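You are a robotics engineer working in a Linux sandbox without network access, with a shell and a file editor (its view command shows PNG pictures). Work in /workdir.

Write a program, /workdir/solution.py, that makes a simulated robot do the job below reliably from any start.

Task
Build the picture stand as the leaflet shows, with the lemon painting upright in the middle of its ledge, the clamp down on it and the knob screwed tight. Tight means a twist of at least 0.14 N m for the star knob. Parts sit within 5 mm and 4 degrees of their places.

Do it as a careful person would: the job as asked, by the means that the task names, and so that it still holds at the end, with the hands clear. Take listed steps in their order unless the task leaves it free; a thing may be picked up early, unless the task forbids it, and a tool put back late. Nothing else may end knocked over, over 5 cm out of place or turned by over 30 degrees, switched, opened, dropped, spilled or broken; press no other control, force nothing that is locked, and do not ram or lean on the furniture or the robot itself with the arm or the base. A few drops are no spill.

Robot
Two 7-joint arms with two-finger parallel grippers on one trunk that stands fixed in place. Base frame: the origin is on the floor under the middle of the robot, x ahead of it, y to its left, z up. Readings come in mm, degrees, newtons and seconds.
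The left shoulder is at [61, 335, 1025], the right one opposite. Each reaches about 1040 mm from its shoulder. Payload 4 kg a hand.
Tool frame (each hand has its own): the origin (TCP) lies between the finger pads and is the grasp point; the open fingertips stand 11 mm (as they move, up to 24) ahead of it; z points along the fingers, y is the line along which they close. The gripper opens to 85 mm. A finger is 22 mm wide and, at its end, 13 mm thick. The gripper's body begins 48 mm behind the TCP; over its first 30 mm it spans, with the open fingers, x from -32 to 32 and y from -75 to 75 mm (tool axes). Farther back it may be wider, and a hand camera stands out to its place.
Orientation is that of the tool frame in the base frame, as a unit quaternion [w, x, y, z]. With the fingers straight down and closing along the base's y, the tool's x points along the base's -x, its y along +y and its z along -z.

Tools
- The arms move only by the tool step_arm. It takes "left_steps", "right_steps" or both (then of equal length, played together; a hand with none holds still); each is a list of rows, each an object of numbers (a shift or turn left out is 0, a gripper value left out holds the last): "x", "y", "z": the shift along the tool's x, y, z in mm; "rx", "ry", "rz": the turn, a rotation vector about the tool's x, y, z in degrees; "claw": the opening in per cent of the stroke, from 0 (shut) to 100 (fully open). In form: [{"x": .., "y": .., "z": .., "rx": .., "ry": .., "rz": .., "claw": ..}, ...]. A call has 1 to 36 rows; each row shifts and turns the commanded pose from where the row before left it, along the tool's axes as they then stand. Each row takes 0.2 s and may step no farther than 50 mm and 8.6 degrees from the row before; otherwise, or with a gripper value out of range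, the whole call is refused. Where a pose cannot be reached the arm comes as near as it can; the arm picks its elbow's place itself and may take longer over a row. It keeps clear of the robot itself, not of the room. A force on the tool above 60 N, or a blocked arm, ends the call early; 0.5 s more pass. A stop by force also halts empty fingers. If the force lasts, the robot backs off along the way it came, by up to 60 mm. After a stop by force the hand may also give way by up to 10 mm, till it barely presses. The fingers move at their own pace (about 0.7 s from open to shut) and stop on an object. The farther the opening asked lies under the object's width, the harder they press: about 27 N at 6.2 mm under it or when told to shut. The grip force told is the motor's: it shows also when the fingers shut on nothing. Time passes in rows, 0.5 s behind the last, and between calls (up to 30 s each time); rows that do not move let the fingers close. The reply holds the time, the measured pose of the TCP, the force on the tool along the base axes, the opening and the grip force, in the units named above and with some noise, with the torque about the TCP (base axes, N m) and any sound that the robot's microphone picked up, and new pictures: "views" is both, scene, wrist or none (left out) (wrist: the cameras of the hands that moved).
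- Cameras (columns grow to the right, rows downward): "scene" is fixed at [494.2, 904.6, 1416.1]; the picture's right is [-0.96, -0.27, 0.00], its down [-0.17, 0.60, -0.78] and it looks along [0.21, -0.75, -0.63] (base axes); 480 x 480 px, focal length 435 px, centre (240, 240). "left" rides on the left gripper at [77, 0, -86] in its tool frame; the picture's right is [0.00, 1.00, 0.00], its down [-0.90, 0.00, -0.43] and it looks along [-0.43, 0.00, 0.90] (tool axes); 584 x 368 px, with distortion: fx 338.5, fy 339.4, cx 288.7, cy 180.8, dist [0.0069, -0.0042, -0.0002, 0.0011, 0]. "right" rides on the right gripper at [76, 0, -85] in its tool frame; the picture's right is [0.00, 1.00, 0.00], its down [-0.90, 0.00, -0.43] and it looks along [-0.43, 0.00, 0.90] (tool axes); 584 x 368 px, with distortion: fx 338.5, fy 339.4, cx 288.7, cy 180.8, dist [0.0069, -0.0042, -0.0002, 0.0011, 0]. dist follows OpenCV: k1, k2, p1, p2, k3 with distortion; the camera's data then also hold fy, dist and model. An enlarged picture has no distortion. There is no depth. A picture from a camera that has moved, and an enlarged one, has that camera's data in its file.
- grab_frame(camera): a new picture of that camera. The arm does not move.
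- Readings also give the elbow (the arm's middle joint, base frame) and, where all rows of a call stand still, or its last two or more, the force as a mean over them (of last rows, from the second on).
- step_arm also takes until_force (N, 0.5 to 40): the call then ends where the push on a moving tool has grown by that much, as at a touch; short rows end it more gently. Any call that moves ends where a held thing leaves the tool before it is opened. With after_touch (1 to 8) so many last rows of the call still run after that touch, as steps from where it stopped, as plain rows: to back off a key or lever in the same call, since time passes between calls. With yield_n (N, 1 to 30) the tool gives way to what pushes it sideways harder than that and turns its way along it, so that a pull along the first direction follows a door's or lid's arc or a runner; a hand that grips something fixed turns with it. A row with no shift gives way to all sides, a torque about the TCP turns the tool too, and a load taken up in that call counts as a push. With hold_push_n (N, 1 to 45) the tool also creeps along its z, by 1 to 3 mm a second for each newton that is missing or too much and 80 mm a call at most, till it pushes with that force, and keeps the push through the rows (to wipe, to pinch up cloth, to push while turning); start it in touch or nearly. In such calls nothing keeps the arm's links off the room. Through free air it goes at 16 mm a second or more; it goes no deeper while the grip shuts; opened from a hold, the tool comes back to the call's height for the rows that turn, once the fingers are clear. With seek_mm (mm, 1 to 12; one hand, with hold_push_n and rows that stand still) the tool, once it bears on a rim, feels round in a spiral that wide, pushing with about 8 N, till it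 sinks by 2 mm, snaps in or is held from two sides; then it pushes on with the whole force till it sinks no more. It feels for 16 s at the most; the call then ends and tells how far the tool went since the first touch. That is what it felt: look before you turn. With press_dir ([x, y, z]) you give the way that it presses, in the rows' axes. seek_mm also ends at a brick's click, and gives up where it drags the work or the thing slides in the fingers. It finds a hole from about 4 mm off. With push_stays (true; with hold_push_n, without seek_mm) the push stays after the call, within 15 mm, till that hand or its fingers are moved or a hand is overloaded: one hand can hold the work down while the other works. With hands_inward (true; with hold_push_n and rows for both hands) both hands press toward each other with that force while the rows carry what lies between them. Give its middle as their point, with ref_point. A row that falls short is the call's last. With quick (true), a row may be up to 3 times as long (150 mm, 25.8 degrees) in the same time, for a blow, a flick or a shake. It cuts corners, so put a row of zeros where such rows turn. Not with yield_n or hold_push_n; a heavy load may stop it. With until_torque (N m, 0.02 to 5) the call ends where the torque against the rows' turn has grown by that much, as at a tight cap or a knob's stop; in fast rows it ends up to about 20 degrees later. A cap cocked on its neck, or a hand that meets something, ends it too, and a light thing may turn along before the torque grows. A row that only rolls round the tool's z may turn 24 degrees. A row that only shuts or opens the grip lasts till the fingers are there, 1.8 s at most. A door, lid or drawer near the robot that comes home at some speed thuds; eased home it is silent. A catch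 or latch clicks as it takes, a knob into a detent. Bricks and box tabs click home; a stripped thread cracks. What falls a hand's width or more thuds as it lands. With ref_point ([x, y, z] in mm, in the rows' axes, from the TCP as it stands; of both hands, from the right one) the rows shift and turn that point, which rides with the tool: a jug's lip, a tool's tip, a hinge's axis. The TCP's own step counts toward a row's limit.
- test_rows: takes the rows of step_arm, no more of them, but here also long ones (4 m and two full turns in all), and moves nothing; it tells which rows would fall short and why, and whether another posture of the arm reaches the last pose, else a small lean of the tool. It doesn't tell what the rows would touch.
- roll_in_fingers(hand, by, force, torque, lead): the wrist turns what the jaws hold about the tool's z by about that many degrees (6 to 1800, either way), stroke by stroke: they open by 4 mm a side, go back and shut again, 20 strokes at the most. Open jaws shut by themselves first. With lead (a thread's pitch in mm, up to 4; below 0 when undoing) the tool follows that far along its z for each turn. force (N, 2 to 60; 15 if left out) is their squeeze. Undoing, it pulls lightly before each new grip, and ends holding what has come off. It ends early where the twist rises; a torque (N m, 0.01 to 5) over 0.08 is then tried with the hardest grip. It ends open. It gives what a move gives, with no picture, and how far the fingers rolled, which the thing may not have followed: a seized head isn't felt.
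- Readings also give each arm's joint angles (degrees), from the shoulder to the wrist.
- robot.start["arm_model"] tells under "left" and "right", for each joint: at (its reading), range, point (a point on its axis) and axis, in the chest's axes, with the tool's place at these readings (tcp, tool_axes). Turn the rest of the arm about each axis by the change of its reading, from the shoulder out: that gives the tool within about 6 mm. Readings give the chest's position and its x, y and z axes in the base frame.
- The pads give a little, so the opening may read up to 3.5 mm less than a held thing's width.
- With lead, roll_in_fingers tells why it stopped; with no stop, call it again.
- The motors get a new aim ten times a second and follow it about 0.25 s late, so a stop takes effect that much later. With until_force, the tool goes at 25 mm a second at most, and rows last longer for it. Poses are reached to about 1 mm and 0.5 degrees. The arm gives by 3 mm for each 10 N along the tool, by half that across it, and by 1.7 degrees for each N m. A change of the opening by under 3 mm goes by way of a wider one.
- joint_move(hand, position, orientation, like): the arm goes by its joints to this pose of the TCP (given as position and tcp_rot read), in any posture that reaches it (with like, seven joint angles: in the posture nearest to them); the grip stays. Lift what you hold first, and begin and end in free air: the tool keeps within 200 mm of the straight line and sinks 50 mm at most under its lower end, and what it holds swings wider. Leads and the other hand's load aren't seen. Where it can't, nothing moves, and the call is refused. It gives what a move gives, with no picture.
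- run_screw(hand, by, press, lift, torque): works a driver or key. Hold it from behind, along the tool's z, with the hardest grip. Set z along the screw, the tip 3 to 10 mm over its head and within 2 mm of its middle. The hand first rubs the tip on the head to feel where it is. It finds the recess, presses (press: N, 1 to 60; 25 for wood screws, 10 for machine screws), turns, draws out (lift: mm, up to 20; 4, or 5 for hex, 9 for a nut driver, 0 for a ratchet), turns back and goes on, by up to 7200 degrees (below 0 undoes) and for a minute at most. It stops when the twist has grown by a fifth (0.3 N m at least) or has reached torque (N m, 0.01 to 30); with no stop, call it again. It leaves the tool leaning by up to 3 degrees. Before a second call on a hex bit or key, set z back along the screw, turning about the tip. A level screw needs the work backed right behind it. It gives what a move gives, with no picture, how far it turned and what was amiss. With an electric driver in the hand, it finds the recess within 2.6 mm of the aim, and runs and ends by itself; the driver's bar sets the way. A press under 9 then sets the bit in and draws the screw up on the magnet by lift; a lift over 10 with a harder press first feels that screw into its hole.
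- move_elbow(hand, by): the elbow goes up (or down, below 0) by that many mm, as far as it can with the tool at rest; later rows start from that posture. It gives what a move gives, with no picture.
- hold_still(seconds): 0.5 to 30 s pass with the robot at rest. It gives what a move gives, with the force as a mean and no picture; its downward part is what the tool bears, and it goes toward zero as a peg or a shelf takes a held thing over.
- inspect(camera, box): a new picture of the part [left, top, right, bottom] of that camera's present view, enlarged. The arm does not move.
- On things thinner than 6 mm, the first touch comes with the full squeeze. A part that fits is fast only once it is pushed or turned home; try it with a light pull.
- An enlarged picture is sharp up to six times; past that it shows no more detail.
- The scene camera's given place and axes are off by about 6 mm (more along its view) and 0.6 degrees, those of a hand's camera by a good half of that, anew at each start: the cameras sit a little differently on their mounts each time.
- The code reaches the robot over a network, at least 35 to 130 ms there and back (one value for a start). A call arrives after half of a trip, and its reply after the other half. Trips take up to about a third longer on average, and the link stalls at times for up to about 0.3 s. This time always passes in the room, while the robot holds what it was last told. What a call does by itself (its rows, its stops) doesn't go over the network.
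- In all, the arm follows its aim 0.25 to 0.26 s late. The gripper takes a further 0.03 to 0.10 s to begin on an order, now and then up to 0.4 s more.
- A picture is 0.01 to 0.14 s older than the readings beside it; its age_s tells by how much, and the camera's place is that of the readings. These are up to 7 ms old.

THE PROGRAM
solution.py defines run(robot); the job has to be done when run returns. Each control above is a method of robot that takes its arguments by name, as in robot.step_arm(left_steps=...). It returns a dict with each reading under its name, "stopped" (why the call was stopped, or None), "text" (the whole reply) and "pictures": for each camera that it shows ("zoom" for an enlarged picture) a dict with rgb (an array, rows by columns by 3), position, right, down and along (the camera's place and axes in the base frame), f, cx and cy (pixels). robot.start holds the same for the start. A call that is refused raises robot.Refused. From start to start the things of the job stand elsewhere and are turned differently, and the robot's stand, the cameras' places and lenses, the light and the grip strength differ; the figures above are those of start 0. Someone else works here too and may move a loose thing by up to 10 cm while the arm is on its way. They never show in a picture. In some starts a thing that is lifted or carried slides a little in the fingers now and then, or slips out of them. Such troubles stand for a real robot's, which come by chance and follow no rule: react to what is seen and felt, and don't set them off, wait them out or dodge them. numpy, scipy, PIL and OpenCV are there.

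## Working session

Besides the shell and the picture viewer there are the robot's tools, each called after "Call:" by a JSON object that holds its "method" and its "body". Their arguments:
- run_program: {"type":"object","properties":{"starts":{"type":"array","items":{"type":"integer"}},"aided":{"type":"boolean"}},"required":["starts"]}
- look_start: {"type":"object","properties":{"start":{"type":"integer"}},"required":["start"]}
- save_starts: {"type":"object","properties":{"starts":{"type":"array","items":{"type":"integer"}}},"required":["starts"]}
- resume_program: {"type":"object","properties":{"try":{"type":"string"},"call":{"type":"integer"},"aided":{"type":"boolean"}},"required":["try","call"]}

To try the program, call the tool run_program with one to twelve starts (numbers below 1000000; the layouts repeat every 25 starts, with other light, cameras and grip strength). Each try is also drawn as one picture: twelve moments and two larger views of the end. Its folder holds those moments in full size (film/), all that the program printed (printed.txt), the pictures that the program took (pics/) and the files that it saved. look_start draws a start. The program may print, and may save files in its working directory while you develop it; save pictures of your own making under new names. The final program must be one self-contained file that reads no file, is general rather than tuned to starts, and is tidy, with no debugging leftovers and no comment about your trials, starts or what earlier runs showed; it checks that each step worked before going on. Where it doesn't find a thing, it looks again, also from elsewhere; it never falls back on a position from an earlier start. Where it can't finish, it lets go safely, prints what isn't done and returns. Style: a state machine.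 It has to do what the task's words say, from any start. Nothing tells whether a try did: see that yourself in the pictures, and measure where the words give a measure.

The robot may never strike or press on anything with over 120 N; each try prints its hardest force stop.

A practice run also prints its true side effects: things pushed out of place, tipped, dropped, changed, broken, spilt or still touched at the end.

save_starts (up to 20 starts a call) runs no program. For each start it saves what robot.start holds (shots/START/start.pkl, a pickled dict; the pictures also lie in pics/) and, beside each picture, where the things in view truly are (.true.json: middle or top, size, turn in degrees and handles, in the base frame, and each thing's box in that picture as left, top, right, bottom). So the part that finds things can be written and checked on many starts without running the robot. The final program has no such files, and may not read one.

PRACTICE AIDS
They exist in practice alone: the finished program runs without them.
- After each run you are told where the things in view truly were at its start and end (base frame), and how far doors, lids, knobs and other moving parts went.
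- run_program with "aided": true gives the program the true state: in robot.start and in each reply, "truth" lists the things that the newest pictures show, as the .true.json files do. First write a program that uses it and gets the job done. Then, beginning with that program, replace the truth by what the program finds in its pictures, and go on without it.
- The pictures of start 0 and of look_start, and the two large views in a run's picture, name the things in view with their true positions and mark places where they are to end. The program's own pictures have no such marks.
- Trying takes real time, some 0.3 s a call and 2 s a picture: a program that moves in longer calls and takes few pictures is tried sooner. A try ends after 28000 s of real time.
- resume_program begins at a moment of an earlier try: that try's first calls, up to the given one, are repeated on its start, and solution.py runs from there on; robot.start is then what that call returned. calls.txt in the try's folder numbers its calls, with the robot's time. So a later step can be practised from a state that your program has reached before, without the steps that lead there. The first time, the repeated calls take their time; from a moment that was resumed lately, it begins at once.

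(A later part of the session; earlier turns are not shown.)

```bash
cd /workdir/dev; cat k_cell.py l_grasp.py
```

```text
# ---------------------------------------------------------- the work place

SURVEY = {"right": (((730, -110), 20, 76, 90), ((680, -400), -40, 66, 140), ((720, -310), -5, 72, 180),
                    ((730, -40), 30, 70, 200), ((730, -300), 0, 76, 270)),
          "left": (((700, 470), 5, 76, 90), ((690, 520), 15, 72, 165), ((720, 260), -10, 72, 180),
                   ((720, 60), -35, 70, 210), ((730, 200), -10, 76, 270))}


def views(target, distance, azimuth, elevation, rolls):
    """Tool poses whose camera looks at the target, a little above the fingers in its picture."""
    z, x = rot(EZ, azimuth) @ rot(EY, elevation) @ EX, rot(EZ, azimuth) @ EY
    camera = frame(np.asarray(target) - distance * z, np.stack([x, np.cross(z, x), z], 1))
    return np.array([camera @ turn(EZ, roll) @ turn(EX, -5.0) @ inv(CAMERA_MOUNT) for roll in rolls])


class Room:
    """The table and what bounds it; cautious until it has been seen."""

    def __init__(self):
        self.table, self.front, self.wall = TABLE_HEIGHT, 440.0, -450.0
        self.leaflet, self.leaflet_half = shift(900.0, 300.0), 400.0
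        self.clutter = 200.0

    def place_leaflet(self, foot):
        """From points on the near outline of its white sheet, most of which lie on its foot."""
        fits = []
        for angle in np.arange(-30.0, 30.5, 1.0):
            local = foot @ rot(EZ, angle)[:2, :2]
            near = np.percentile(local[:, 0], 8)
            fits.append(((np.abs(local[:, 0] - near) < 6.0).sum(), angle, near))
        count, angle, near = max(fits)
        if count > 50:
            local = foot @ rot(EZ, angle)[:2, :2]
            along = local[local[:, 0] < near + 15.0, 1]
            self.leaflet = turn(EZ, angle) @ shift(near - 5.0, (along.min() + along.max()) / 2)
            self.leaflet_half = max(np.ptp(along) / 2 + 15.0, 450.0 - np.ptp(along) / 2)

    def boxes(self):
        top, half = self.table, self.leaflet_half
        leaflet = Boxes.of([(x, 300, -half, half, top, top + z) for x, z in ((0, 70), (25, 150), (55, 285))])
        return Boxes.join([leaflet.at(self.leaflet),
                           Boxes.of([(self.front, 1400, -900, 1600, top - 60, top + self.clutter),
                                     (-600, 1400, self.wall - 200, self.wall, 0, 2600),
                                     (self.front, 1400, self.wall + 1260, 1600, top, top + 70)])])


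class Cell:
    """The robot among the things: free moves and pictures."""

    def __init__(self, robot):
        self.rig = Rig(robot)
        self.arms = list(self.rig.arms.values())
        self.room = Room()
        self.parts = make_parts()
        self.rng = np.random.default_rng(0)

    def things(self, *without):
        """Boxes of the parts that stand or lie at known places."""
        return Boxes.join(part.boxes() for part in self.parts.values()
                          if part.pose is not None and part.hold is None and part not in without)

    def lose(self, part, upset=False):
        """Notes that the part has to be looked for; upset, it may lie on any side."""
        part.last_seen, part.pose, part.hold = part.pose[:3, 3], None, None
        part.upset |= upset

    def obstacles(self, *without):
        return Boxes.join([self.room.boxes(), self.things(*without)])

    def space(self, arm):
        load = arm.load.shape.boxes.at(arm.load.hold) if arm.load else None
        return Space(arm.kin, self.obstacles(), Boxes.join([TRUNK, self.rig.other(arm).boxes()]), arm.opening, load)

    def travel(self, arm, q):
        """Moves through free air to the posture q."""
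        space = self.space(arm)
        for _ in range(3):
            path = space.route(arm.joints, q, self.rng)
            if path is None:
                raise Trouble(f"no free way for the {arm.name} arm")
            for leg in [leg for a, b in zip([arm.joints] + path, path) for leg in space.legs(a, b)]:
                stopped = arm.swing(leg)
                if stopped:
                    raise Trouble(f"the {arm.name} arm was stopped on its way: {stopped}")
                if np.abs(arm.joints - leg).max() > 25.0 and space.astray(arm.joints, leg):
                    break
            else:
                return
        raise Trouble(f"the {arm.name} arm does not take the posture asked for")

    def go_to_any(self, arm, poses, costs=0.0, room=25.0, keep_clear=None):
        """Travels to the best of the poses; tells whether one could be reached."""
        space, costs = self.space(arm), np.broadcast_to(costs, len(poses))
        if keep_clear is not None:
            space.robot = Boxes.join([space.robot, keep_clear])
        near = np.flatnonzero(space.within_reach(poses))
        near = near[np.argsort(costs[near])]
        for some in np.split(near, np.arange(150, len(near), 150)):
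            index, q, swivel, _ = space.postures(poses[some], 8.0)
            cost = (costs[some][index] + 0.25 * np.abs(swivel)
                    + 0.4 * np.linalg.norm((q - arm.joints) * JOINT_COST, axis=1))
            order = np.argsort(cost)
            for batch in np.split(q[order], np.arange(300, len(q), 300)):
                free = batch[space.clearance(batch) >= room] if len(batch) else batch
                if len(free):
                    self.travel(arm, free[0])
                    return True
        return False

    def picture(self, arm, points=None):
        """A picture of the arm's camera, enlarged about the points if some are given."""
        arm.steady()
        robot, box = self.rig.robot, None
        if points is not None:
            c = apply(inv(arm.pose @ arm.mount), points)
            pixels = LENS[1:] + LENS[0] * c[:, :2] / np.maximum(c[:, 2:], 20.0)
            low, high = np.maximum(pixels.min(0), 0), np.minimum(pixels.max(0), PICTURE_SIZE)
            share = max(((high - low) / PICTURE_SIZE).max(), 1 / 6)
            if share < 0.85:
                corner = np.clip((low + high - share * PICTURE_SIZE) / 2, 0, (1 - share) * PICTURE_SIZE)
                box = np.r_[corner, corner + share * PICTURE_SIZE].tolist()
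        if box is None:
            data = robot.grab_frame(camera=arm.name)["pictures"][arm.name]
        else:
            data = robot.inspect(camera=arm.name, box=box)["pictures"]["zoom"]
        fingers = finger_boxes(arm.opening).at(arm.pose).grown(2.0)
        return Picture(data, arm, arm.pose[:3, 3], Boxes.join([fingers, self.rig.other(arm).boxes(False)]))

    def park(self, arm):
        """Takes the arm back from the table's middle."""
        side = 1.0 if arm.name == "left" else -1.0
        poses = [tool_frame((x, side * y, z), rot(EY, -lean) @ -EZ, rot(EZ, roll) @ EY)
                 for x, y, z in ((400, 300, 1090), (340, 270, 1150)) for lean in (0, 25) for roll in range(0, 360, 45)]
        if not self.go_to_any(arm, np.array(poses)):
            raise Trouble(f"no resting place for the {arm.name} arm")

    def survey(self, arm):
        """Pictures of the arm's side of the table from several places."""
        pictures = []
        for (x, y), azimuth, elevation, roll in SURVEY[arm.name]:
            turns = np.array([0, 20, -20, 40, -40])
            poses = np.concatenate([views((x, y, self.room.table), distance, azimuth, elevation, roll + turns)
                                    for distance in (460.0, 520.0)])
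            if self.go_to_any(arm, poses, np.r_[np.abs(turns), np.abs(turns) + 15]):
                pictures.append(self.picture(arm))
        return pictures


# ----------------------------------------------------------- grasp planning

HOVER = 70.0
LIFT = 70.0
SLACK = 14.0
SITES = ((630.0, -90.0), (612.0, -90.0), (625.0, -83.0), (645.0, -87.0), (618.0, -97.0))


def raised(T, height):
    T = T.copy()
    T[..., 2, 3] += height
    return T


def stations(*poses, spacing=35.0):
    """Poses along straight lines through the given ones."""
    out = [poses[0]]
    for a, b in zip(poses, poses[1:]):
        n = int(np.ceil(difference(a, b)[0] / spacing + 1e-6))
        out += [between(a, b, (k + 1) / n) for k in range(n)]
    return out


def taking(pose, grasps):
    """Tool paths that come along the fingers to a part and, in their last two steps, lift it."""
    tool = pose @ grasps
    return np.stack([tool @ shift(z=-HOVER), tool @ shift(z=-HOVER / 2), tool,
                     raised(tool, LIFT / 2), raised(tool, LIFT)], 1)


def tipping(painting, angle, grasps):
    """Tool paths that reach slantwise over the painting, tip it in line with the fingers and draw it out."""
    side = np.sign(angle)
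    foot, top = shift(0.0, -35.0 * side, -6.0), shift(0.0, 8.6 * side, 160.0)

    def tipped(share):
        return painting @ foot @ turn(EX, share * angle) @ inv(foot)

    def astride(share):
        slant = top @ turn(EX, (1.0 - share) * (angle + 8.0 * side)) @ inv(top)
        return tipped(share) @ slant @ shift(0.0, -14.0 * side * (1.0 - share), -8.0 * (1.0 - share ** 3)) @ grasps

    return np.stack([astride(0.0) @ shift(z=-back) for back in (55.0, 30.0)]
                    + [astride(share) for share in (0.0, 0.4, 0.75, 1.0)]
                    + [tipped(1.0) @ shift(z=z) @ grasps for z in (25.0, 50.0)], 1)


def putting(way, grasps):
    """Tool paths that carry a part along its way and, in their last two steps, draw back."""
    tool = way[-1] @ grasps
    return np.stack([T @ grasps for T in way] + [tool @ shift(z=-25.0), tool @ shift(z=-60.0)], 1)


def in_its_rest(part, pose):
    return part.name == "painting" and pose[2, 2] > 0.99 and abs(pose[2, 3] - TABLE_HEIGHT - 6.0) < 3.0


def takings(part, pose):
    """The manners of taking a part at a pose, each with its cost."""
    if in_its_rest(part, pose):
        side = 1.0 if pose[0, 1] > 0 else -1.0
        return [(partial(tipping, pose, side * angle), 1.2 * angle) for angle in (0, 8, 14, 20, 26, 32, 38)]
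    return [(partial(taking, pose), 0.0)]


def reach_costs(kin, paths):
    """What the arm's stretch along each tool path costs; infinite beyond its reach."""
    wrist = paths[..., :3, 3] - kin.hand * paths[..., :3, 2]
    stretch = np.linalg.norm(wrist - kin.shoulder, axis=-1) / (kin.upper + kin.fore)
    most, least = stretch.max(-1), stretch.min(-1)
    return np.where((most < 0.988) & (least > 0.38),
                    250.0 * np.maximum(most - 0.92, 0.0) + 150.0 * np.maximum(0.5 - least, 0.0), np.inf)


def working_hand(width, opening):
    return Boxes.join([finger_boxes(opening), finger_boxes(width), PALM.grown(2.0), WRIST.grown(2.0)])


def height_over_table(hand, T):
    extent = np.abs(T[:, 2, :3]) @ hand.half.T + hand.radius
    return (T[:, 2, :3] @ hand.centre.T - extent).min(1) + T[:, 2, 3] - TABLE_HEIGHT


class Choices:
    """The free tool paths for some grasps of one grip, in any of several manners."""

    def __init__(self, space, grip, manners, grasps, opening):
        self.space = space
        self.paths = np.concatenate([make(grip.poses[grasps]) for make, _ in manners])
        self.grasp = np.tile(grasps, len(manners))
        self.manner = np.repeat(np.arange(len(manners)), len(grasps))
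        self.cost = np.array([cost for _, cost in manners])[self.manner] + reach_costs(space.kin, self.paths)
        self.keep(np.isfinite(self.cost))
        hand, room = working_hand(grip.width, opening), np.full(len(self.cost), 8.0)
        for k in np.roll(np.arange(self.paths.shape[1]), 3):
            above = height_over_table(hand, self.paths[:, k]) > 1.8
            self.keep(above)
            room = np.minimum(room[above], gap(hand.at(self.paths[:, k]), space.above_table, 8.0))
            self.keep(room > 2.0)
            room = room[room > 2.0]
        self.cost += 4.0 * (8.0 - room)

    def keep(self, which):
        self.paths, self.grasp, self.manner, self.cost = (
            v[which] for v in (self.paths, self.grasp, self.manner, self.cost))

    def least_costs(self, count):
        least = np.full(count, np.inf)
        np.minimum.at(least, self.grasp, self.cost)
        return least

    def tracks(self, grasps, onward=None):
        """For each grasp that the arm can follow: (cost, row, joint track), close to the onward tracks."""
        rows = [np.flatnonzero(self.grasp == g) for g in grasps]
        rows = np.array([r for group in rows for r in group[np.argsort(self.cost[group])[:3]]], int)
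        near = np.array([onward[g][2][0] for g in self.grasp[rows]]) if onward else None
        best = {}
        for i, cost, track in self.space.tracks(self.paths[rows], near):
            grasp, cost = self.grasp[rows[i]], cost + self.cost[rows[i]]
            if cost < best.get(grasp, (np.inf,))[0]:
                best[grasp] = cost, rows[i], track
        return best


@dataclass
class Plan:
    """How an arm takes a part and where it puts it."""

    cost: float
    arm: Arm
    part: Part
    width: float
    opening: float
    grasp: np.ndarray
    take_path: np.ndarray
    take_track: np.ndarray
    way: list
    put_track: np.ndarray
    fits: bool = False


def plan_move(arm, space, part, pose, ways, slack=SLACK, bias=None, limit=np.inf):
    """The cheapest plan to take the part at the pose and carry it along one of the ways, each with a cost."""
    best = None
    for grip in part.grips:
        costs = grip.cost if bias is None else grip.cost + bias(grip)
        opening = min(85.0, grip.width + (40.0 if in_its_rest(part, pose) else slack))
        take = Choices(space, grip, takings(part, pose), np.flatnonzero(costs < limit), opening)
        lower = costs + take.least_costs(len(costs))
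        put = Choices(space, grip, [(partial(putting, way), cost) for way, cost in ways],
                      np.flatnonzero(lower < limit), min(85.0, grip.width + SLACK))
        lower += put.least_costs(len(costs))
        order = np.argsort(lower)[:400]
        for batch in np.split(order, np.arange(16, len(order), 16)):
            batch = batch[lower[batch] + 6.0 < limit]
            if not len(batch):
                break
            puts = put.tracks(batch)
            for g, (cost, row, track) in take.tracks(puts, puts).items():
                cost += costs[g] + puts[g][0]
                if cost < limit:
                    limit = cost
                    best = Plan(cost, arm, part, grip.width, opening, grip.poses[g], take.paths[row], track,
                                ways[put.manner[puts[g][1]]][0], puts[g][2])
    return best


def way_in(part, beam, twin):
    """The poses through which a part goes from free air to its seat."""
    seat = beam @ part.seat
    if part.name == "painting":
        return stations(seat @ shift(0, -30, 40), seat @ shift(0, -4, 30), seat)
    return [T @ twin for T in stations(seat @ shift(z=part.entry + 32.0), seat)]


def way_down(pose):
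    return stations(raised(pose, LIFT - 1.0), pose)


def along_the_stud(grip):
    """Bars all grasps of the knob but those that it can be turned in."""
    return np.where(grip.poses[:, 2, 2] < -0.99, 0.0, np.inf)


class Planner:
    """Chooses the stand's site and the moves that bring each part to it."""

    def __init__(self, cell):
        self.cell, self.parts, self.room = cell, cell.parts, cell.room

    def move(self, part, pose, ways, bias=None):
        """The best plan of either arm, or None."""
        obstacles, best = self.cell.obstacles(part), None
        arms = sorted(self.cell.arms, key=lambda arm: np.linalg.norm(arm.kin.shoulder - pose[:3, 3]))
        for slack in (SLACK, SLACK / 2):
            for arm in arms:
                best = plan_move(arm, Space(arm.kin, obstacles, TRUNK), part, pose, ways, slack, bias,
                                 best.cost if best else 220.0) or best
            if best:
                break
        return best

    def can_take(self, part):
        return self.move(part, part.pose, [(way_down(part.pose), 0.0)]) is not None

    def ways_in(self, part):
        beam = self.parts["base"].pose @ BEAM
        return [(way_in(part, beam, twin), 0.0) for twin in part.twins]

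    def fitting(self, part, pose):
        """A plan that takes the part at the pose straight to its seat, or None."""
        plan = self.move(part, pose, self.ways_in(part), along_the_stud if part.name == "knob" else None)
        if plan:
            plan.fits = True
        return plan

    @contextmanager
    def imagining(self, site, part):
        """The table as it will be when the part's turn comes, with the stand at the site."""
        poses = {name: other.pose for name, other in self.parts.items()}
        self.parts["base"].pose = site
        for name in ORDER[:ORDER.index(part.name)]:
            if not self.parts[name].fitted:
                self.parts[name].pose = site @ BEAM @ self.parts[name].seat
        try:
            yield
        finally:
            for name, pose in poses.items():
                self.parts[name].pose = pose

    def room_at(self, part, poses, things):
        """The room around the part at each pose; none where it would reach over the table's edge."""
        boxes = part.shape.boxes.at(poses)
        nearest = (boxes.centre[..., 0] - (np.abs(boxes.axes[..., 0, :]) * boxes.half).sum(-1)).min(1)
        return np.minimum(gap(boxes, things, 60.0), 3.0 * (nearest - self.room.front))

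    def spots(self, part, site, rests):
        """Free places to lay the part down, as (pose, cost), the handiest first."""
        walls = self.room.boxes()
        things = Boxes.join([walls.some(walls.centre[:, 2] > TABLE_HEIGHT), self.cell.things(part),
                             self.parts["base"].shape.boxes.at(site).grown(20.0)])
        xy = np.mgrid[self.room.front + 40.0:800.0:30.0, self.room.wall + 120.0:640.0:35.0].reshape(2, -1).T
        found = []
        for rest, yaw in itertools.product(rests, np.arange(0.0, 180.0 if part.name == "rail" else 360.0, 30.0)):
            poses = np.tile(frame((0, 0, self.room.table), rot(EZ, yaw)) @ rest, (len(xy), 1, 1))
            poses[:, :2, 3] += xy
            room = self.room_at(part, poses, things)
            for side in (1.0, -1.0):
                cost = np.hypot(0.2 * (xy[:, 0] - 610.0), 0.08 * (xy[:, 1] - site[1, 3] - side * 300.0))
                cost = np.where((room > 24.0) & (side * (xy[:, 1] - site[1, 3]) > 0), cost + 0.6 * (60.0 - room), np.inf)
                if np.isfinite(cost.min()):
                    found.append((poses[cost.argmin()], cost.min()))
        return sorted(found, key=lambda spot: spot[1])

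    def good_spots(self, part, site, spots):
        """Those of the spots from which the part can be fitted, with the cost of that added."""
        for pose, cost in spots:
            with self.imagining(site, part):
                plan = self.fitting(part, pose)
            if plan:
                yield pose, cost + plan.cost

    def relay(self, part, site):
        """A plan that lays the part down where it can be fitted from, or else one move nearer to that."""
        def to(spots, pose):
            return self.move(part, pose, [(way_down(T), 0.5 * cost) for T, cost in spots]) if spots else None

        good = list(self.good_spots(part, site, self.spots(part, site, part.layings[:1])))
        plan = to(good, part.pose)
        if plan or not self.can_take(part):
            return plan
        for spot in self.spots(part, site, part.layings):
            leg = to([spot], part.pose)
            if leg and (any(self.good_spots(part, site, [spot])) or to(good, spot[0])):
                return leg
            plan = plan or leg
        return plan

    def sites(self):
        """Places for the stand, facing the robot, as (pose, cost, parts in the way)."""
        base, ys = self.parts["base"], np.arange(self.room.wall + 440.0, 170.0, 4.0)
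        loose = [self.parts[name] for name in ORDER if name != "painting"]
        kept = self.cell.things(base, *loose)
        if abs(wrap(heading(base.pose) + 90.0)) < 15.0 and 590.0 < base.pose[0, 3] < 670.0:
            yield base.pose, 0.0, []
        for x, yaw in SITES:
            poses = np.array([frame((max(x, self.room.front + 90.0), y, self.room.table), rot(EZ, yaw)) for y in ys])
            boxes = base.shape.boxes.at(poses)
            rooms = np.array([gap(boxes, part.boxes(), 35.0) for part in loose])
            cost = 0.1 * np.abs(ys - 30.0) + np.where(rooms < 7.0, 150.0, 0.05 * (35.0 - rooms) ** 2).sum(0)
            best = np.where(gap(boxes, kept) > 20.0, cost, 1e4).argmin()
            yield poses[best], 60.0 + cost[best], [part for part, room in zip(loose, rooms[:, best]) if room < 7.0]

    def choose_site(self):
        """The best site, and the parts that have to be laid elsewhere before the stand is built there."""
        base, best = self.parts["base"], (np.inf, None, None)
        for site, cost, awkward in self.sites():
            if site is not base.pose and not self.move(base, base.pose, [(way_down(site), 0.0)]):
                cost += 500.0
            for part in (self.parts[name] for name in ORDER):
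                if cost >= best[0]:
                    break
                with self.imagining(site, part):
                    plan = part not in awkward and self.fitting(part, part.pose)
                    if not (plan or part in awkward or self.can_take(part)):
                        awkward.append(part)
                    spots = [] if plan or part.name == "painting" else self.spots(part, site, part.layings[:1])
                cost += plan.cost if plan else 200.0 if any(self.good_spots(part, site, spots)) else 2000.0
                cost += 1000.0 * (part in awkward and not self.can_take(part))
            print("site", site[:2, 3].round(), round(heading(site)), round(cost), [p.name for p in awkward])  # DEV
            if cost < best[0]:
                best = cost, site, awkward
        return best[1:]
```

```bash
cd /workdir/dev; cat m_eyes.py n_hands.py o_main.py y_dev.py; cat off.py
```

```text
# ------------------------------------------------------ watching the work

FOUND = 0.38
FINDING_ORDER = ("base", "painting", "ledge", "mast", "rail", "right post", "left post", "clamp", "knob", "block")
PLAY = (0.4, 0.6, 0.4, 0.7, 0.5, 0.7)
UNSURE = (3.0, 3.0, 5.0, 2.0, 2.0, 2.0)
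IN_FINGERS = (4.0, 0.4, 4.0, 0.4, 4.0, 0.4)


def borne_out(body):
    return body.seen > 25.0 and body.support > 0.42 and body.weakest > 0.25


class Eyes:
    """Finds the parts and measures where they are."""

    def __init__(self, cell):
        self.cell, self.parts, self.room = cell, cell.parts, cell.room

    def survey(self):
        pictures = []
        for arm in self.cell.arms[::-1]:
            self.cell.park(self.cell.rig.other(arm))
            pictures += self.cell.survey(arm)
        return pictures

    def learn_room(self, pictures):
        self.room.table = calibrate(self.cell.arms, pictures)
        for arm in self.cell.arms:
            arm.table_colour = table_colour([p for p in pictures if p.arm is arm], self.room.table)
        survey_room(self.room, pictures)

    def missing(self):
        return [self.parts[name] for name in FINDING_ORDER if self.parts[name].pose is None]

    def find(self, pictures, centre=None):
        """Looks in the pictures for the missing parts, on the whole table or round the centre."""
        low, high = np.array([self.room.front - 10.0, self.room.wall]), np.array([1100.0, self.room.wall + 1260.0])
        if centre is not None:
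            low, high = np.maximum(low, centre[:2] - 260.0), np.minimum(high, centre[:2] + 260.0)
        grid, overheads, hiders = Grid(low[0], high[0], low[1], high[1], 2.5), {}, self.cell.things()
        for part in self.missing():
            if part.material not in overheads:
                overheads[part.material] = Overhead(pictures, grid, part.material, hiders)
            quality, pose = locate(part, pictures, overheads[part.material], part.rests[:1 + 9 * part.upset],
                                   self.cell.things(), self.room.table)
            if quality > FOUND:
                part.pose = pose
                if in_its_rest(part, pose):
                    self.parts["rest"].pose = pose @ shift(z=-6.0)

    def look_about(self, centre):
        """Pictures of a place on the table from above and from two sides."""
        arm = min(self.cell.arms, key=lambda arm: np.linalg.norm(arm.kin.shoulder - centre))
        self.cell.park(self.cell.rig.other(arm))
        target, pictures = np.r_[centre[:2], self.room.table], []
        for azimuth, elevation in ((0.0, 80.0), (50.0, 62.0), (-50.0, 62.0)):
            offsets = list(itertools.product((0.0, 70.0, 140.0), (0.0, -20.0, 20.0), (0.0, -10.0, -20.0, -30.0)))
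            poses = [views(target, 400.0 + d, azimuth + a, elevation + e, np.arange(0.0, 360.0, 45.0))
                     for d, a, e in offsets]
            costs = np.repeat(np.abs(offsets) @ (0.3, 1.0, 2.0), 8)
            if self.cell.go_to_any(arm, np.concatenate(poses), costs):
                pictures.append(self.cell.picture(arm))
        return pictures

    def confirm(self, part, pictures):
        """Refits a part that lies on the table; tells whether it is still there."""
        body = refit(part, part.pose, pictures, self.cell.things(part))
        print("    confirm", part.name, round(body.seen), round(body.support, 2), round(body.weakest, 2), v6(inv(part.pose) @ body.pose))  # DEV
        if borne_out(body):
            part.pose = body.pose
        return borne_out(body)

    def stand(self):
        return [self.parts["base"]] + [self.parts[name] for name in ORDER if self.parts[name].fitted]

    def measure(self, pictures, arm=None, fresh=None):
        """Refits the stand and what the arm holds. Returns each part's body; fresh is a part just let go."""
        base, *members = self.stand()
        slide = on_table(base.shape, base.pose)
        bodies = {base: Body(base.shape, base.pose, slide)}
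        for part in members:
            bodies[part] = Body(part.shape, part.pose, slide, Freedom(part.pose, UNSURE if part is fresh else PLAY))
        if arm:
            tool = next((p.tool for p in pictures if p.arm is arm), arm.pose)
            bodies[arm.load] = Body(arm.load.shape, tool @ self.rough_hold(arm, tool, pictures), Freedom(tool, IN_FINGERS))
        fit_bodies(list(bodies.values()), pictures, self.cell.things(*bodies), 5.0)
        dev_measure(self, bodies, pictures, arm)  # DEV
        if sum(bodies[part].seen * (bodies[part].support - 0.35) for part in self.stand()) < 20.0:
            raise StandMoved("the stand is not where it was")
        for part in self.stand():
            part.pose = bodies[part].pose
        if arm:
            if not borne_out(bodies[arm.load]):
                raise Trouble(f"cannot make out how the {arm.load.name} sits in the fingers")
            arm.load.hold = inv(tool) @ bodies[arm.load].pose
        return bodies

    def rough_hold(self, arm, tool, pictures):
        """How the held part sits in the fingers, even if it has slid far."""
        part, things, best = arm.load, self.cell.things(), None
        slides = sorted(itertools.product((0.0, -10.0, 10.0), (0.0, -10.0, 10.0), (0, -7, 7, -14, 14, -24, 24)),
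                        key=np.linalg.norm)
        for x, z, angle in slides:
            body = Body(part.shape, tool @ shift(x, 0.0, z) @ turn(EY, angle) @ part.hold, Freedom(tool, IN_FINGERS))
            fit_bodies([body], pictures, things, 8.0)
            if best is None or body.support + body.weakest > best.support + best.weakest + 0.05:
                best = body
            if borne_out(best) and best.support + best.weakest > 1.1:
                break
        return inv(tool) @ best.pose

    def watch(self, arm, points, across, keep_clear=None, hiders=None, distances=(260.0, 340.0, 430.0)):
        """Takes the arm's camera to where it sees the points, looking as nearly as it can along a line."""
        middle = (points.min(0) + points.max(0)) / 2
        size = np.linalg.norm(points - middle, axis=1).max()
        hiders = Boxes.join([self.cell.things()] + ([] if hiders is None else [hiders]))
        rolls, poses, costs = np.arange(0.0, 360.0, 45.0), [], []
        for azimuth, elevation in itertools.product(np.arange(-180.0, 180.0, 15.0), (10.0, 25.0, 40.0, 55.0, 70.0)):
            direction = rot(EZ, azimuth) @ rot(EY, elevation) @ EX
            covered = hidden(middle - 330.0 * direction, points - 4.0 * direction, hiders, 1.0).mean()
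            for distance in distances:
                poses.append(views(middle, distance, azimuth, elevation, rolls))
                costs.append(np.full(len(rolls), 200.0 * covered + 90.0 * (1.0 - abs(direction @ across))
                                     + 0.1 * distance + 300.0 * max(0.0, size / distance - 0.45)))
        return self.cell.go_to_any(arm, np.concatenate(poses), np.concatenate(costs), keep_clear=keep_clear)
# ------------------------------------------------------------ handling parts

NUDGES = ((0, 0, 0), (0, 0, 0), (0, -1.5, 0), (0, 1.5, 0), (1.5, 0, 0), (-1.5, 0, 0), (0, 0, 1.0), (0, 0, -1.0))
ON_THE_MAST = ("ledge", "rail", "clamp")
TENON_TOP = 18.0


def swept(arm, track, opening):
    """Boxes of the arm at the postures of a track."""
    tools, points = arm.kin.forward(track[np.unique(np.linspace(0, len(track) - 1, 4).astype(int))])
    limbs = limb_boxes(arm.kin, points)
    return Boxes.join([limbs.item(i) for i in range(len(tools))] + [hand_boxes(opening).at(T) for T in tools])


class Hands:
    """Takes parts, lays them down and fits them."""

    def __init__(self, cell, eyes):
        self.cell, self.eyes, self.parts = cell, eyes, cell.parts

    def make_way(self, arm, track):
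        """Parks the other arm if it stands near the track."""
        other = self.cell.rig.other(arm)
        if gap(other.boxes().at(np.eye(4)[None]), swept(arm, track, 85.0), 60.0)[0] < 60.0:
            self.cell.park(other)

    def check_grip(self, arm, plan):
        if not plan.width - 4.0 < arm.opening < plan.width + 3.0:
            raise Trouble(f"the fingers stand at {arm.opening:.0f} mm on the {plan.part.name}")

    def take(self, plan):
        arm, part, planned = plan.arm, plan.part, plan.part.pose
        self.make_way(arm, plan.take_track)
        arm.grip(plan.opening)
        self.cell.travel(arm, plan.take_track[0])
        if not self.eyes.confirm(part, [self.cell.picture(arm)]):
            self.cell.lose(part)
            raise Trouble(f"the {part.name} is no longer where it was")
        path = list(part.pose @ inv(planned) @ plan.take_path)
        arm.way_out = path[:1]
        if arm.settle(path[1]) or arm.line(path[2], pace=3.0, rest=2, until_force=6.0):
            raise Trouble(f"the fingers met something on their way to the {part.name}")
        for pose, spare in zip(path[3:-2], (26.0, 13.0, 4.0)):
            if arm.line(pose, pace=3.0, until_force=8.0):
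                raise Trouble(f"the {part.name} does not tip")
            arm.grip(plan.width + spare)
        arm.grip(0.0)
        self.check_grip(arm, plan)
        arm.load, part.hold, arm.way_out = part, inv(plan.grasp), path[-2:]
        if arm.line(path[-2], pace=4.0, until_force=14.0) or arm.line(path[-1], pace=8.0):
            raise Trouble(f"the {part.name} did not come up")
        arm.way_out = []
        self.check_grip(arm, plan)

    def let_go(self, arm, plan):
        """Opens the fingers and draws them back."""
        part = arm.load
        part.pose, part.hold, arm.load = arm.pose @ part.hold, None, None
        arm.way_out = [arm.pose @ shift(z=-60.0)]
        arm.grip(plan.width + SLACK)
        if arm.line(arm.pose @ shift(z=-25.0), pace=4.0, until_force=6.0) or arm.line(*arm.way_out, pace=10.0):
            raise Trouble(f"the fingers caught on something when leaving the {part.name}")
        arm.way_out = []

    def bring(self, plan, points):
        """Brings the held part to the start of its way, with the other arm's camera watching the points."""
        arm, eye = plan.arm, self.cell.rig.other(plan.arm)
        sweep = swept(arm, plan.put_track, plan.width + SLACK)
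        across = (plan.way[-1] @ plan.grasp)[:3, 1]
        if not self.eyes.watch(eye, points, across, sweep, sweep):
            self.make_way(arm, plan.put_track)
        watching = eye.pose
        if plan.fits:
            self.eyes.measure([self.cell.picture(eye)])
        self.cell.travel(arm, plan.put_track[0])
        self.check_grip(arm, plan)
        if difference(eye.pose, watching)[0] > 20.0:
            self.eyes.watch(eye, points, across, sweep, sweep)

    def set_down(self, plan):
        arm, part, place = plan.arm, plan.part, plan.way[-1]
        self.bring(plan, np.concatenate([part.shape.boxes.at(T).corners() for T in (plan.way[0], place)]))
        pictures = [self.cell.picture(a) for a in self.cell.arms]
        part.hold = self.eyes.rough_hold(arm, arm.pose, pictures)
        tool, arm.way_out = place @ inv(part.hold), [arm.pose]
        arm.settle(raised(tool, LIFT - 5.0))
        stopped = arm.line(raised(tool, 6.0), pace=4.0, until_force=5.0)
        if stopped or not arm.line(raised(tool, -5.0), pace=1.0, until_force=3.0):
            raise Trouble(f"the {part.name} did not come down on the table")
        self.let_go(arm, plan)
        part.pose = place
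        if not self.eyes.confirm(part, [self.cell.picture(a) for a in self.cell.arms]):
            self.cell.lose(part, upset=True)

    def aim_of(self, part, height):
        """The pose that the part should have at a height over its seat, on the stand as last measured."""
        beam, parts = self.parts["base"].pose @ BEAM, self.parts
        if part.name == "painting":
            ledge = frame(parts["ledge"].pose[:3, 3], beam[:3, :3])
            yaw = heading(inv(beam) @ parts["ledge"].pose)
            return ledge @ turn(EZ, yaw) @ part.seat @ shift(0.0, -np.interp(height, (12, 30), (0.4, 4.0)), height)
        if part.name not in ON_THE_MAST:
            return beam @ part.seat @ shift(z=height)
        mast = parts["mast"].pose @ shift(z=MORTISE)
        mast = mast @ turn(EZ, -heading(inv(beam) @ mast))
        if part.name == "ledge":
            mast = between(beam, mast, np.interp(height, (170.0, 230.0), (0.0, 1.0)))
        aim = mast @ part.seat @ shift(z=height)
        if part.name == "rail" and height < 40.0:
            right, left = (apply(inv(aim) @ parts[name].pose, 181.0 * EZ) for name in ("right post", "left post"))
            yaw = np.degrees(np.arctan2(*(right - left)[1::-1]))
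            aim = aim @ shift(*(right + left)[:2] / 2) @ turn(EZ, yaw)
        return aim

    def joint_points(self, part, height):
        """Points round the joint that the part meets next, when it is at that height."""
        wide = part.name == "painting" or (part.name in ("ledge", "rail") and height < part.entry)
        x = 112.0 if wide else 34.0
        return apply(self.aim_of(part, height), list(itertools.product((-x, x), (-22.0, 22.0), (-35.0, 30.0))))

    def height_of(self, arm):
        part = arm.load
        return (inv(self.aim_of(part, 0.0)) @ arm.pose @ part.hold)[2, 3]

    def look_at_joint(self, arm):
        eye = self.cell.rig.other(arm)
        points = self.joint_points(arm.load, self.height_of(arm))
        self.eyes.measure([self.cell.picture(arm), self.cell.picture(eye), self.cell.picture(eye, points)], arm)

    def relabel(self, plan):
        """Names the held part's sides so that it ends at its seat, not at a twin of it."""
        part, tool = plan.part, plan.way[-1] @ plan.grasp
        seat = self.parts["base"].pose @ BEAM @ part.seat
        part.hold = min((part.hold @ twin for twin in part.twins), key=lambda hold: difference(tool @ hold, seat)[1])

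    def insert(self, plan):
        """Lowers the held part to its seat, feeling and looking again wherever it is held up."""
        arm, part = plan.arm, plan.part
        self.relabel(plan)
        sides = np.array(list(itertools.product((-1, 1), (-1, 1), (0, 1)))) * (32.0, 22.0, 25.0)
        self.bring(plan, np.concatenate([apply(self.aim_of(part, h), sides) for h in (2.0, part.entry + 8.0)]
                                        + [self.joint_points(part, part.entry / 2)]))
        self.look_at_joint(arm)
        height, misses = part.entry + 9.0, 0
        arm.way_out = [arm.pose]
        while misses < len(NUDGES):
            def tool(h):
                x, y, yaw = NUDGES[misses]
                return self.aim_of(part, h) @ shift(x, y) @ turn(EZ, yaw) @ inv(part.hold)

            if height > part.entry:
                arm.settle(tool(height))
            self.look_at_joint(arm)
            arm.way_out = [tool(part.entry + 9.0), tool(part.entry + 32.0)]
            arm.settle(tool(height))
            goal = TENON_TOP + 9.0 if part.name == "rail" and height > 40.0 else -4.0
            stopped = arm.line(*(tool(h) for h in np.linspace(height, goal, 7)[1:]), pace=1.8, until_force=7.0)
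            self.check_grip(arm, plan)
            print("    at", part.name, round(self.height_of(arm), 1), stopped, arm.force)  # DEV
            if goal > 0.0 and not stopped:
                height = goal
                continue
            if self.height_of(arm) < 3.0:
                self.look_at_joint(arm)
                if self.height_of(arm) < 2.0:
                    return
            misses += 1
            height = min(self.height_of(arm) + 9.0, part.entry + 9.0)
            arm.line(moved(arm.pose, (height - self.height_of(arm)) * self.aim_of(part, 0.0)[:3, 2]), pace=3.0)
        raise Trouble(f"the {part.name} does not go home")

    def seated(self, part):
        """Looks whether the part that was just let go sits at its place."""
        part.fitted = True
        body = self.eyes.measure([self.cell.picture(arm) for arm in self.cell.arms], fresh=part)[part]
        distance, angle = difference(part.pose, self.parts["base"].pose @ BEAM @ part.seat)
        print("    seated", part.name, round(distance, 1), round(angle, 1))  # DEV
        return borne_out(body) and distance < 5.0 and angle < 4.0


# -------------------------------------------------------- the state machine

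class Builder:
    """Each state does one step of the job, checks it and returns the next state."""

    def __init__(self, robot):
        self.cell = Cell(robot)
        self.parts = self.cell.parts
        self.eyes, self.planner = Eyes(self.cell), Planner(self.cell)
        self.hands = Hands(self.cell, self.eyes)
        self.site = self.plan = None
        self.awkward = []

    def work(self, state):
        while state:
            dev_state(self, state)  # DEV
            state = state()

    def survey(self):
        pictures = self.eyes.survey()
        self.eyes.learn_room(pictures)
        self.eyes.find(pictures)
        return self.search

    def search(self):
        for part in self.eyes.missing():
            if part.last_seen is not None:
                self.eyes.find(self.eyes.look_about(part.last_seen), part.last_seen)
        if self.eyes.missing():
            raise Trouble("missing")
        self.cell.room.clutter = 0.0
        return self.choose_site if self.site is None else self.choose_move

    def choose_site(self):
        self.site, self.awkward = self.planner.choose_site()
        return self.choose_move

    def choose_move(self):
        base, planner = self.parts["base"], self.planner
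        if self.awkward:
            self.plan = planner.relay(self.awkward.pop(), self.site)
        elif not self.parts["mast"].fitted and difference(base.pose, self.site)[0] > 10.0:
            self.plan = planner.move(base, base.pose, [(way_down(self.site), 0.0)])
        else:
            part = next((self.parts[name] for name in ORDER if not self.parts[name].fitted), None)
            if part is None or part.name == "knob":
                return None
            self.plan = planner.fitting(part, part.pose) or planner.relay(part, base.pose)
        return self.take

    def take(self):
        self.hands.take(self.plan)
        return self.insert if self.plan.fits else self.set_down

    def set_down(self):
        self.hands.set_down(self.plan)
        return self.search

    def insert(self):
        self.hands.insert(self.plan)
        self.hands.let_go(self.plan.arm, self.plan)
        if not self.hands.seated(self.plan.part):
            print("NOT SEATED")
        return self.choose_move




import pickle,time,os,copyreg
np.set_printoptions(precision=2,suppress=True,linewidth=190)
class Logged:
    """dev: counts calls and logs them"""
    def __init__(s,robot,n=0): s.r=robot; s.start=robot.start; s.Refused=robot.Refused; s.n=n; s.last=None; s.verbose=False
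    def __getattr__(s,m):
        def f(**k):
            s.n+=1; out=getattr(s.r,m)(**k)
            if 't' in out: s.last=out
            if out.get('stopped'): print(f'   [{s.n} {m}] STOP',out['stopped'])
            for key in out:
                if 'sound' in key or 'heard' in key: print(f'   [{s.n}]',key,out[key])
            if s.verbose: print(out['text'])
            return out
        return f
def as_module():
    import sys,types
    m=types.ModuleType(__name__); m.__dict__.update(globals()); sys.modules[__name__]=m
def dump(obj,rig,name):
    as_module()
    r=rig.robot; rig.robot=None; pics=rig.readings.pop('pictures',None)
    pickle.dump((obj,r.n),open(f'{name}_{r.n}.pkl','wb')); rig.robot=r
def draw(pic,items,name):
    im=np.ascontiguousarray(cv2.resize(pic.rgb,None,fx=2,fy=2,interpolation=cv2.INTER_CUBIC))
    for shape,T,hid in items:
        pts=visible_edges(shape,T,pic,Boxes.join([pic.blockers,hid]))[0]
        for u,v in pic.project(apply(T,pts))[0]: cv2.circle(im,(int((u*2+.5)*4),int((v*2+.5)*4)),5,(0,255,0),-1,cv2.LINE_AA,2)
    cv2.imwrite(name+'.jpg',im[...,::-1])
def v6(T): return np.r_[T[:3,3],rotvec(T[:3,:3])]
DRAW=True
def dev_state(b,state):
    r=b.cell.rig.robot; p=b.plan
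    print(f'[{r.n}] t={b.cell.rig.readings["t"]:.0f} cpu={time.process_time():.0f} {state.__name__}',*( [p.part.name,p.arm.name,f'cost {p.cost:.0f} w {p.width:.0f} grasp',p.grasp[:3,3].round(),p.grasp[:3,2].round(1),'fits' if p.fits else p.way[-1][:2,3].round()] if state.__name__=='take' else []),flush=True)
    grips={n:q.grips for n,q in b.parts.items()}
    for q in b.parts.values(): q.grips=None
    dump((b,state.__name__),b.cell.rig,'s_'+state.__name__)
    for n,q in b.parts.items(): q.grips=grips[n]
def dev_measure(e,bodies,pictures,arm):
    base=e.parts['base']; beam=bodies[base].pose@BEAM; n=e.cell.rig.robot.n
    out=[f'base {bodies[base].support:.2f} {(v6(inv(base.pose)@bodies[base].pose)[[0,1,5]]).round(1)}']
    for p,b in bodies.items():
        if p is base: continue
        if arm and p is arm.load: out.append(f'HELD {p.name} {b.seen:.0f} {b.support:.2f} {b.weakest:.2f} d{v6(inv(arm.pose)@b.pose@inv(p.hold)).round(1)} at{v6(inv(beam@p.seat)@b.pose).round(1)}')
        elif p is list(bodies)[-1-bool(arm)] or b.seen>25 and b.support<0.4: out.append(f'{p.name} {b.seen:.0f} {b.support:.2f} {b.weakest:.2f} {v6(inv(beam@p.seat)@b.pose).round(1)}')
    print(f'    [{n}]','; '.join(out).replace('  ',' '))
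    if DRAW:
        for i,pic in enumerate(pictures):
            draw(pic,[(b.shape,b.pose,Boxes.join([c.shape.boxes.at(c.pose) for c in bodies.values() if c is not b])) for b in bodies.values()],f'm{n}_{i}')
def load_state(path,robot=None):
    as_module()
    (b,name),n=pickle.load(open(path,'rb'))
    fresh=make_parts()
    for k,q in b.parts.items():
        for a in ('grips','shape','rests','layings','twins','lookalikes','seat','entry'): setattr(q,a,getattr(fresh[k],a))
    if robot: b.cell.rig.robot=Logged(robot,n)
    return b,name
def run(robot):
    if os.path.exists('/workdir/dev/RESUME') and 'arm_model' not in robot.start or robot.start['t']>0:
        b,name=load_state(open('/workdir/dev/RESUME').read().strip(),robot)
    else: b,name=Builder(Logged(robot)),'survey'
    b.work(getattr(b,name))
import pickle,time,sys,glob
def load_code(*parts):
    src=''.join(open(f).read() for p in parts for f in sorted(glob.glob(f'/workdir/dev/{p}_*.py')))
    return src
class FakeRobot:
    class Refused(Exception): pass
    def __init__(s,start): s.start=start
def load_survey(path):
    D=pickle.load(open(path,'rb')); c=Cell(FakeRobot(D['start']))
    pics=[Picture(l['data'],c.rig.arms[l['h']],l['position'],Boxes(**l['blockers'])) for l in D['log']]
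    return c,pics
def tile(ims,cols,out='/tmp/m.png',scale=1.0):
    h=max(i.shape[0] for i in ims);w=max(i.shape[1] for i in ims)
    ims=[np.pad(i,((0,h-i.shape[0]),(0,w-i.shape[1]),(0,0))) for i in ims];ims+=[ims[0]*0]*(-len(ims)%cols)
    M=np.concatenate([np.concatenate(ims[i:i+cols],1) for i in range(0,len(ims),cols)])[...,::-1]
    cv2.imwrite(out,cv2.resize(M,None,fx=scale,fy=scale,interpolation=cv2.INTER_AREA))
def teleport(c):
    def travel(arm,q):
        T=arm.kin.forward(q)[0][0]; x,y,z,w=Rotation.from_matrix(T[:3,:3]).as_quat()
        c.rig.readings.update({arm.name+'_position':T[:3,3],arm.name+'_tcp_rot':[w,x,y,z],arm.name+'_joint angles':q}); arm.aim=T
    c.travel=travel
def true_poses(things,table=740):
    out={};LIE=turn(EX,-90)
    for t in things:
        n=t['name'].split()[-1];x,y,z=t['centre'];F=frame((x,y,table),rot(EZ,t['yaw']))
        if n=='post': n='right post' if 'right post' not in out else 'left post'; out[n]=F@shift(0,-90.5,8)@LIE
        elif n=='mast': out[n]=F@shift(0,-145,7)@LIE
        elif n=='ledge': out[n]=F@shift(y=13.7)
        elif n=='clamp': out[n]=F@shift(0,-23,16.4)@LIE
        elif n=='painting': out[n]=F@shift(z=6); out['rest']=F
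        elif n in('base','rail','knob','block'): out[n]=F
    return out
def layout(s):
    import json
    T={}
    for c in ['scene','left','right']:
        for t in json.load(open(f'/workdir/shots/{s}/pics/000_{c}.true.json'))['things']: T[(t['name'],tuple(t['centre']))]=t
    P=true_poses(sorted(T.values(),key=lambda t:t['centre'][1]))
    if 'block' not in P: P['block']=frame({3:(745,-395,740),5:(695,-295,740)}[s],rot(EZ,-90))
    return P
def surveyed(s):
    import os
    c,pics=load_survey(f'/workdir/runs/009_start{s}/log.pkl'); f=f'/tmp/mounts9_{s}.pkl'
    if not os.path.exists(f): calibrate(c.arms,pics); pickle.dump([a.mount for a in c.arms],open(f,'wb'))
    for a,m in zip(c.arms,pickle.load(open(f,'rb'))): a.mount=m
    return c,pics
def known(s):
    import os
    c=Cell(FakeRobot(pickle.load(open(f'/workdir/shots/{s}/start.pkl','rb')))); f=f'/tmp/room9_{s}.pkl'
    if not os.path.exists(f):
        d,pics=surveyed(s)
        for a in d.arms: a.table_colour=table_colour([p for p in pics if p.arm is a],740)
        survey_room(d.room,pics); pickle.dump(vars(d.room),open(f,'wb'))
    vars(c.room).update(pickle.load(open(f,'rb'))); c.room.clutter=0
    for n,T in layout(s).items(): c.parts[n].pose=T
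    c.parts['block'].pose=frame((c.room.front+209,c.room.wall+280,740)); c.parts['knob'].pose=c.parts['knob'].pose@turn(EZ,30)
    return c
```

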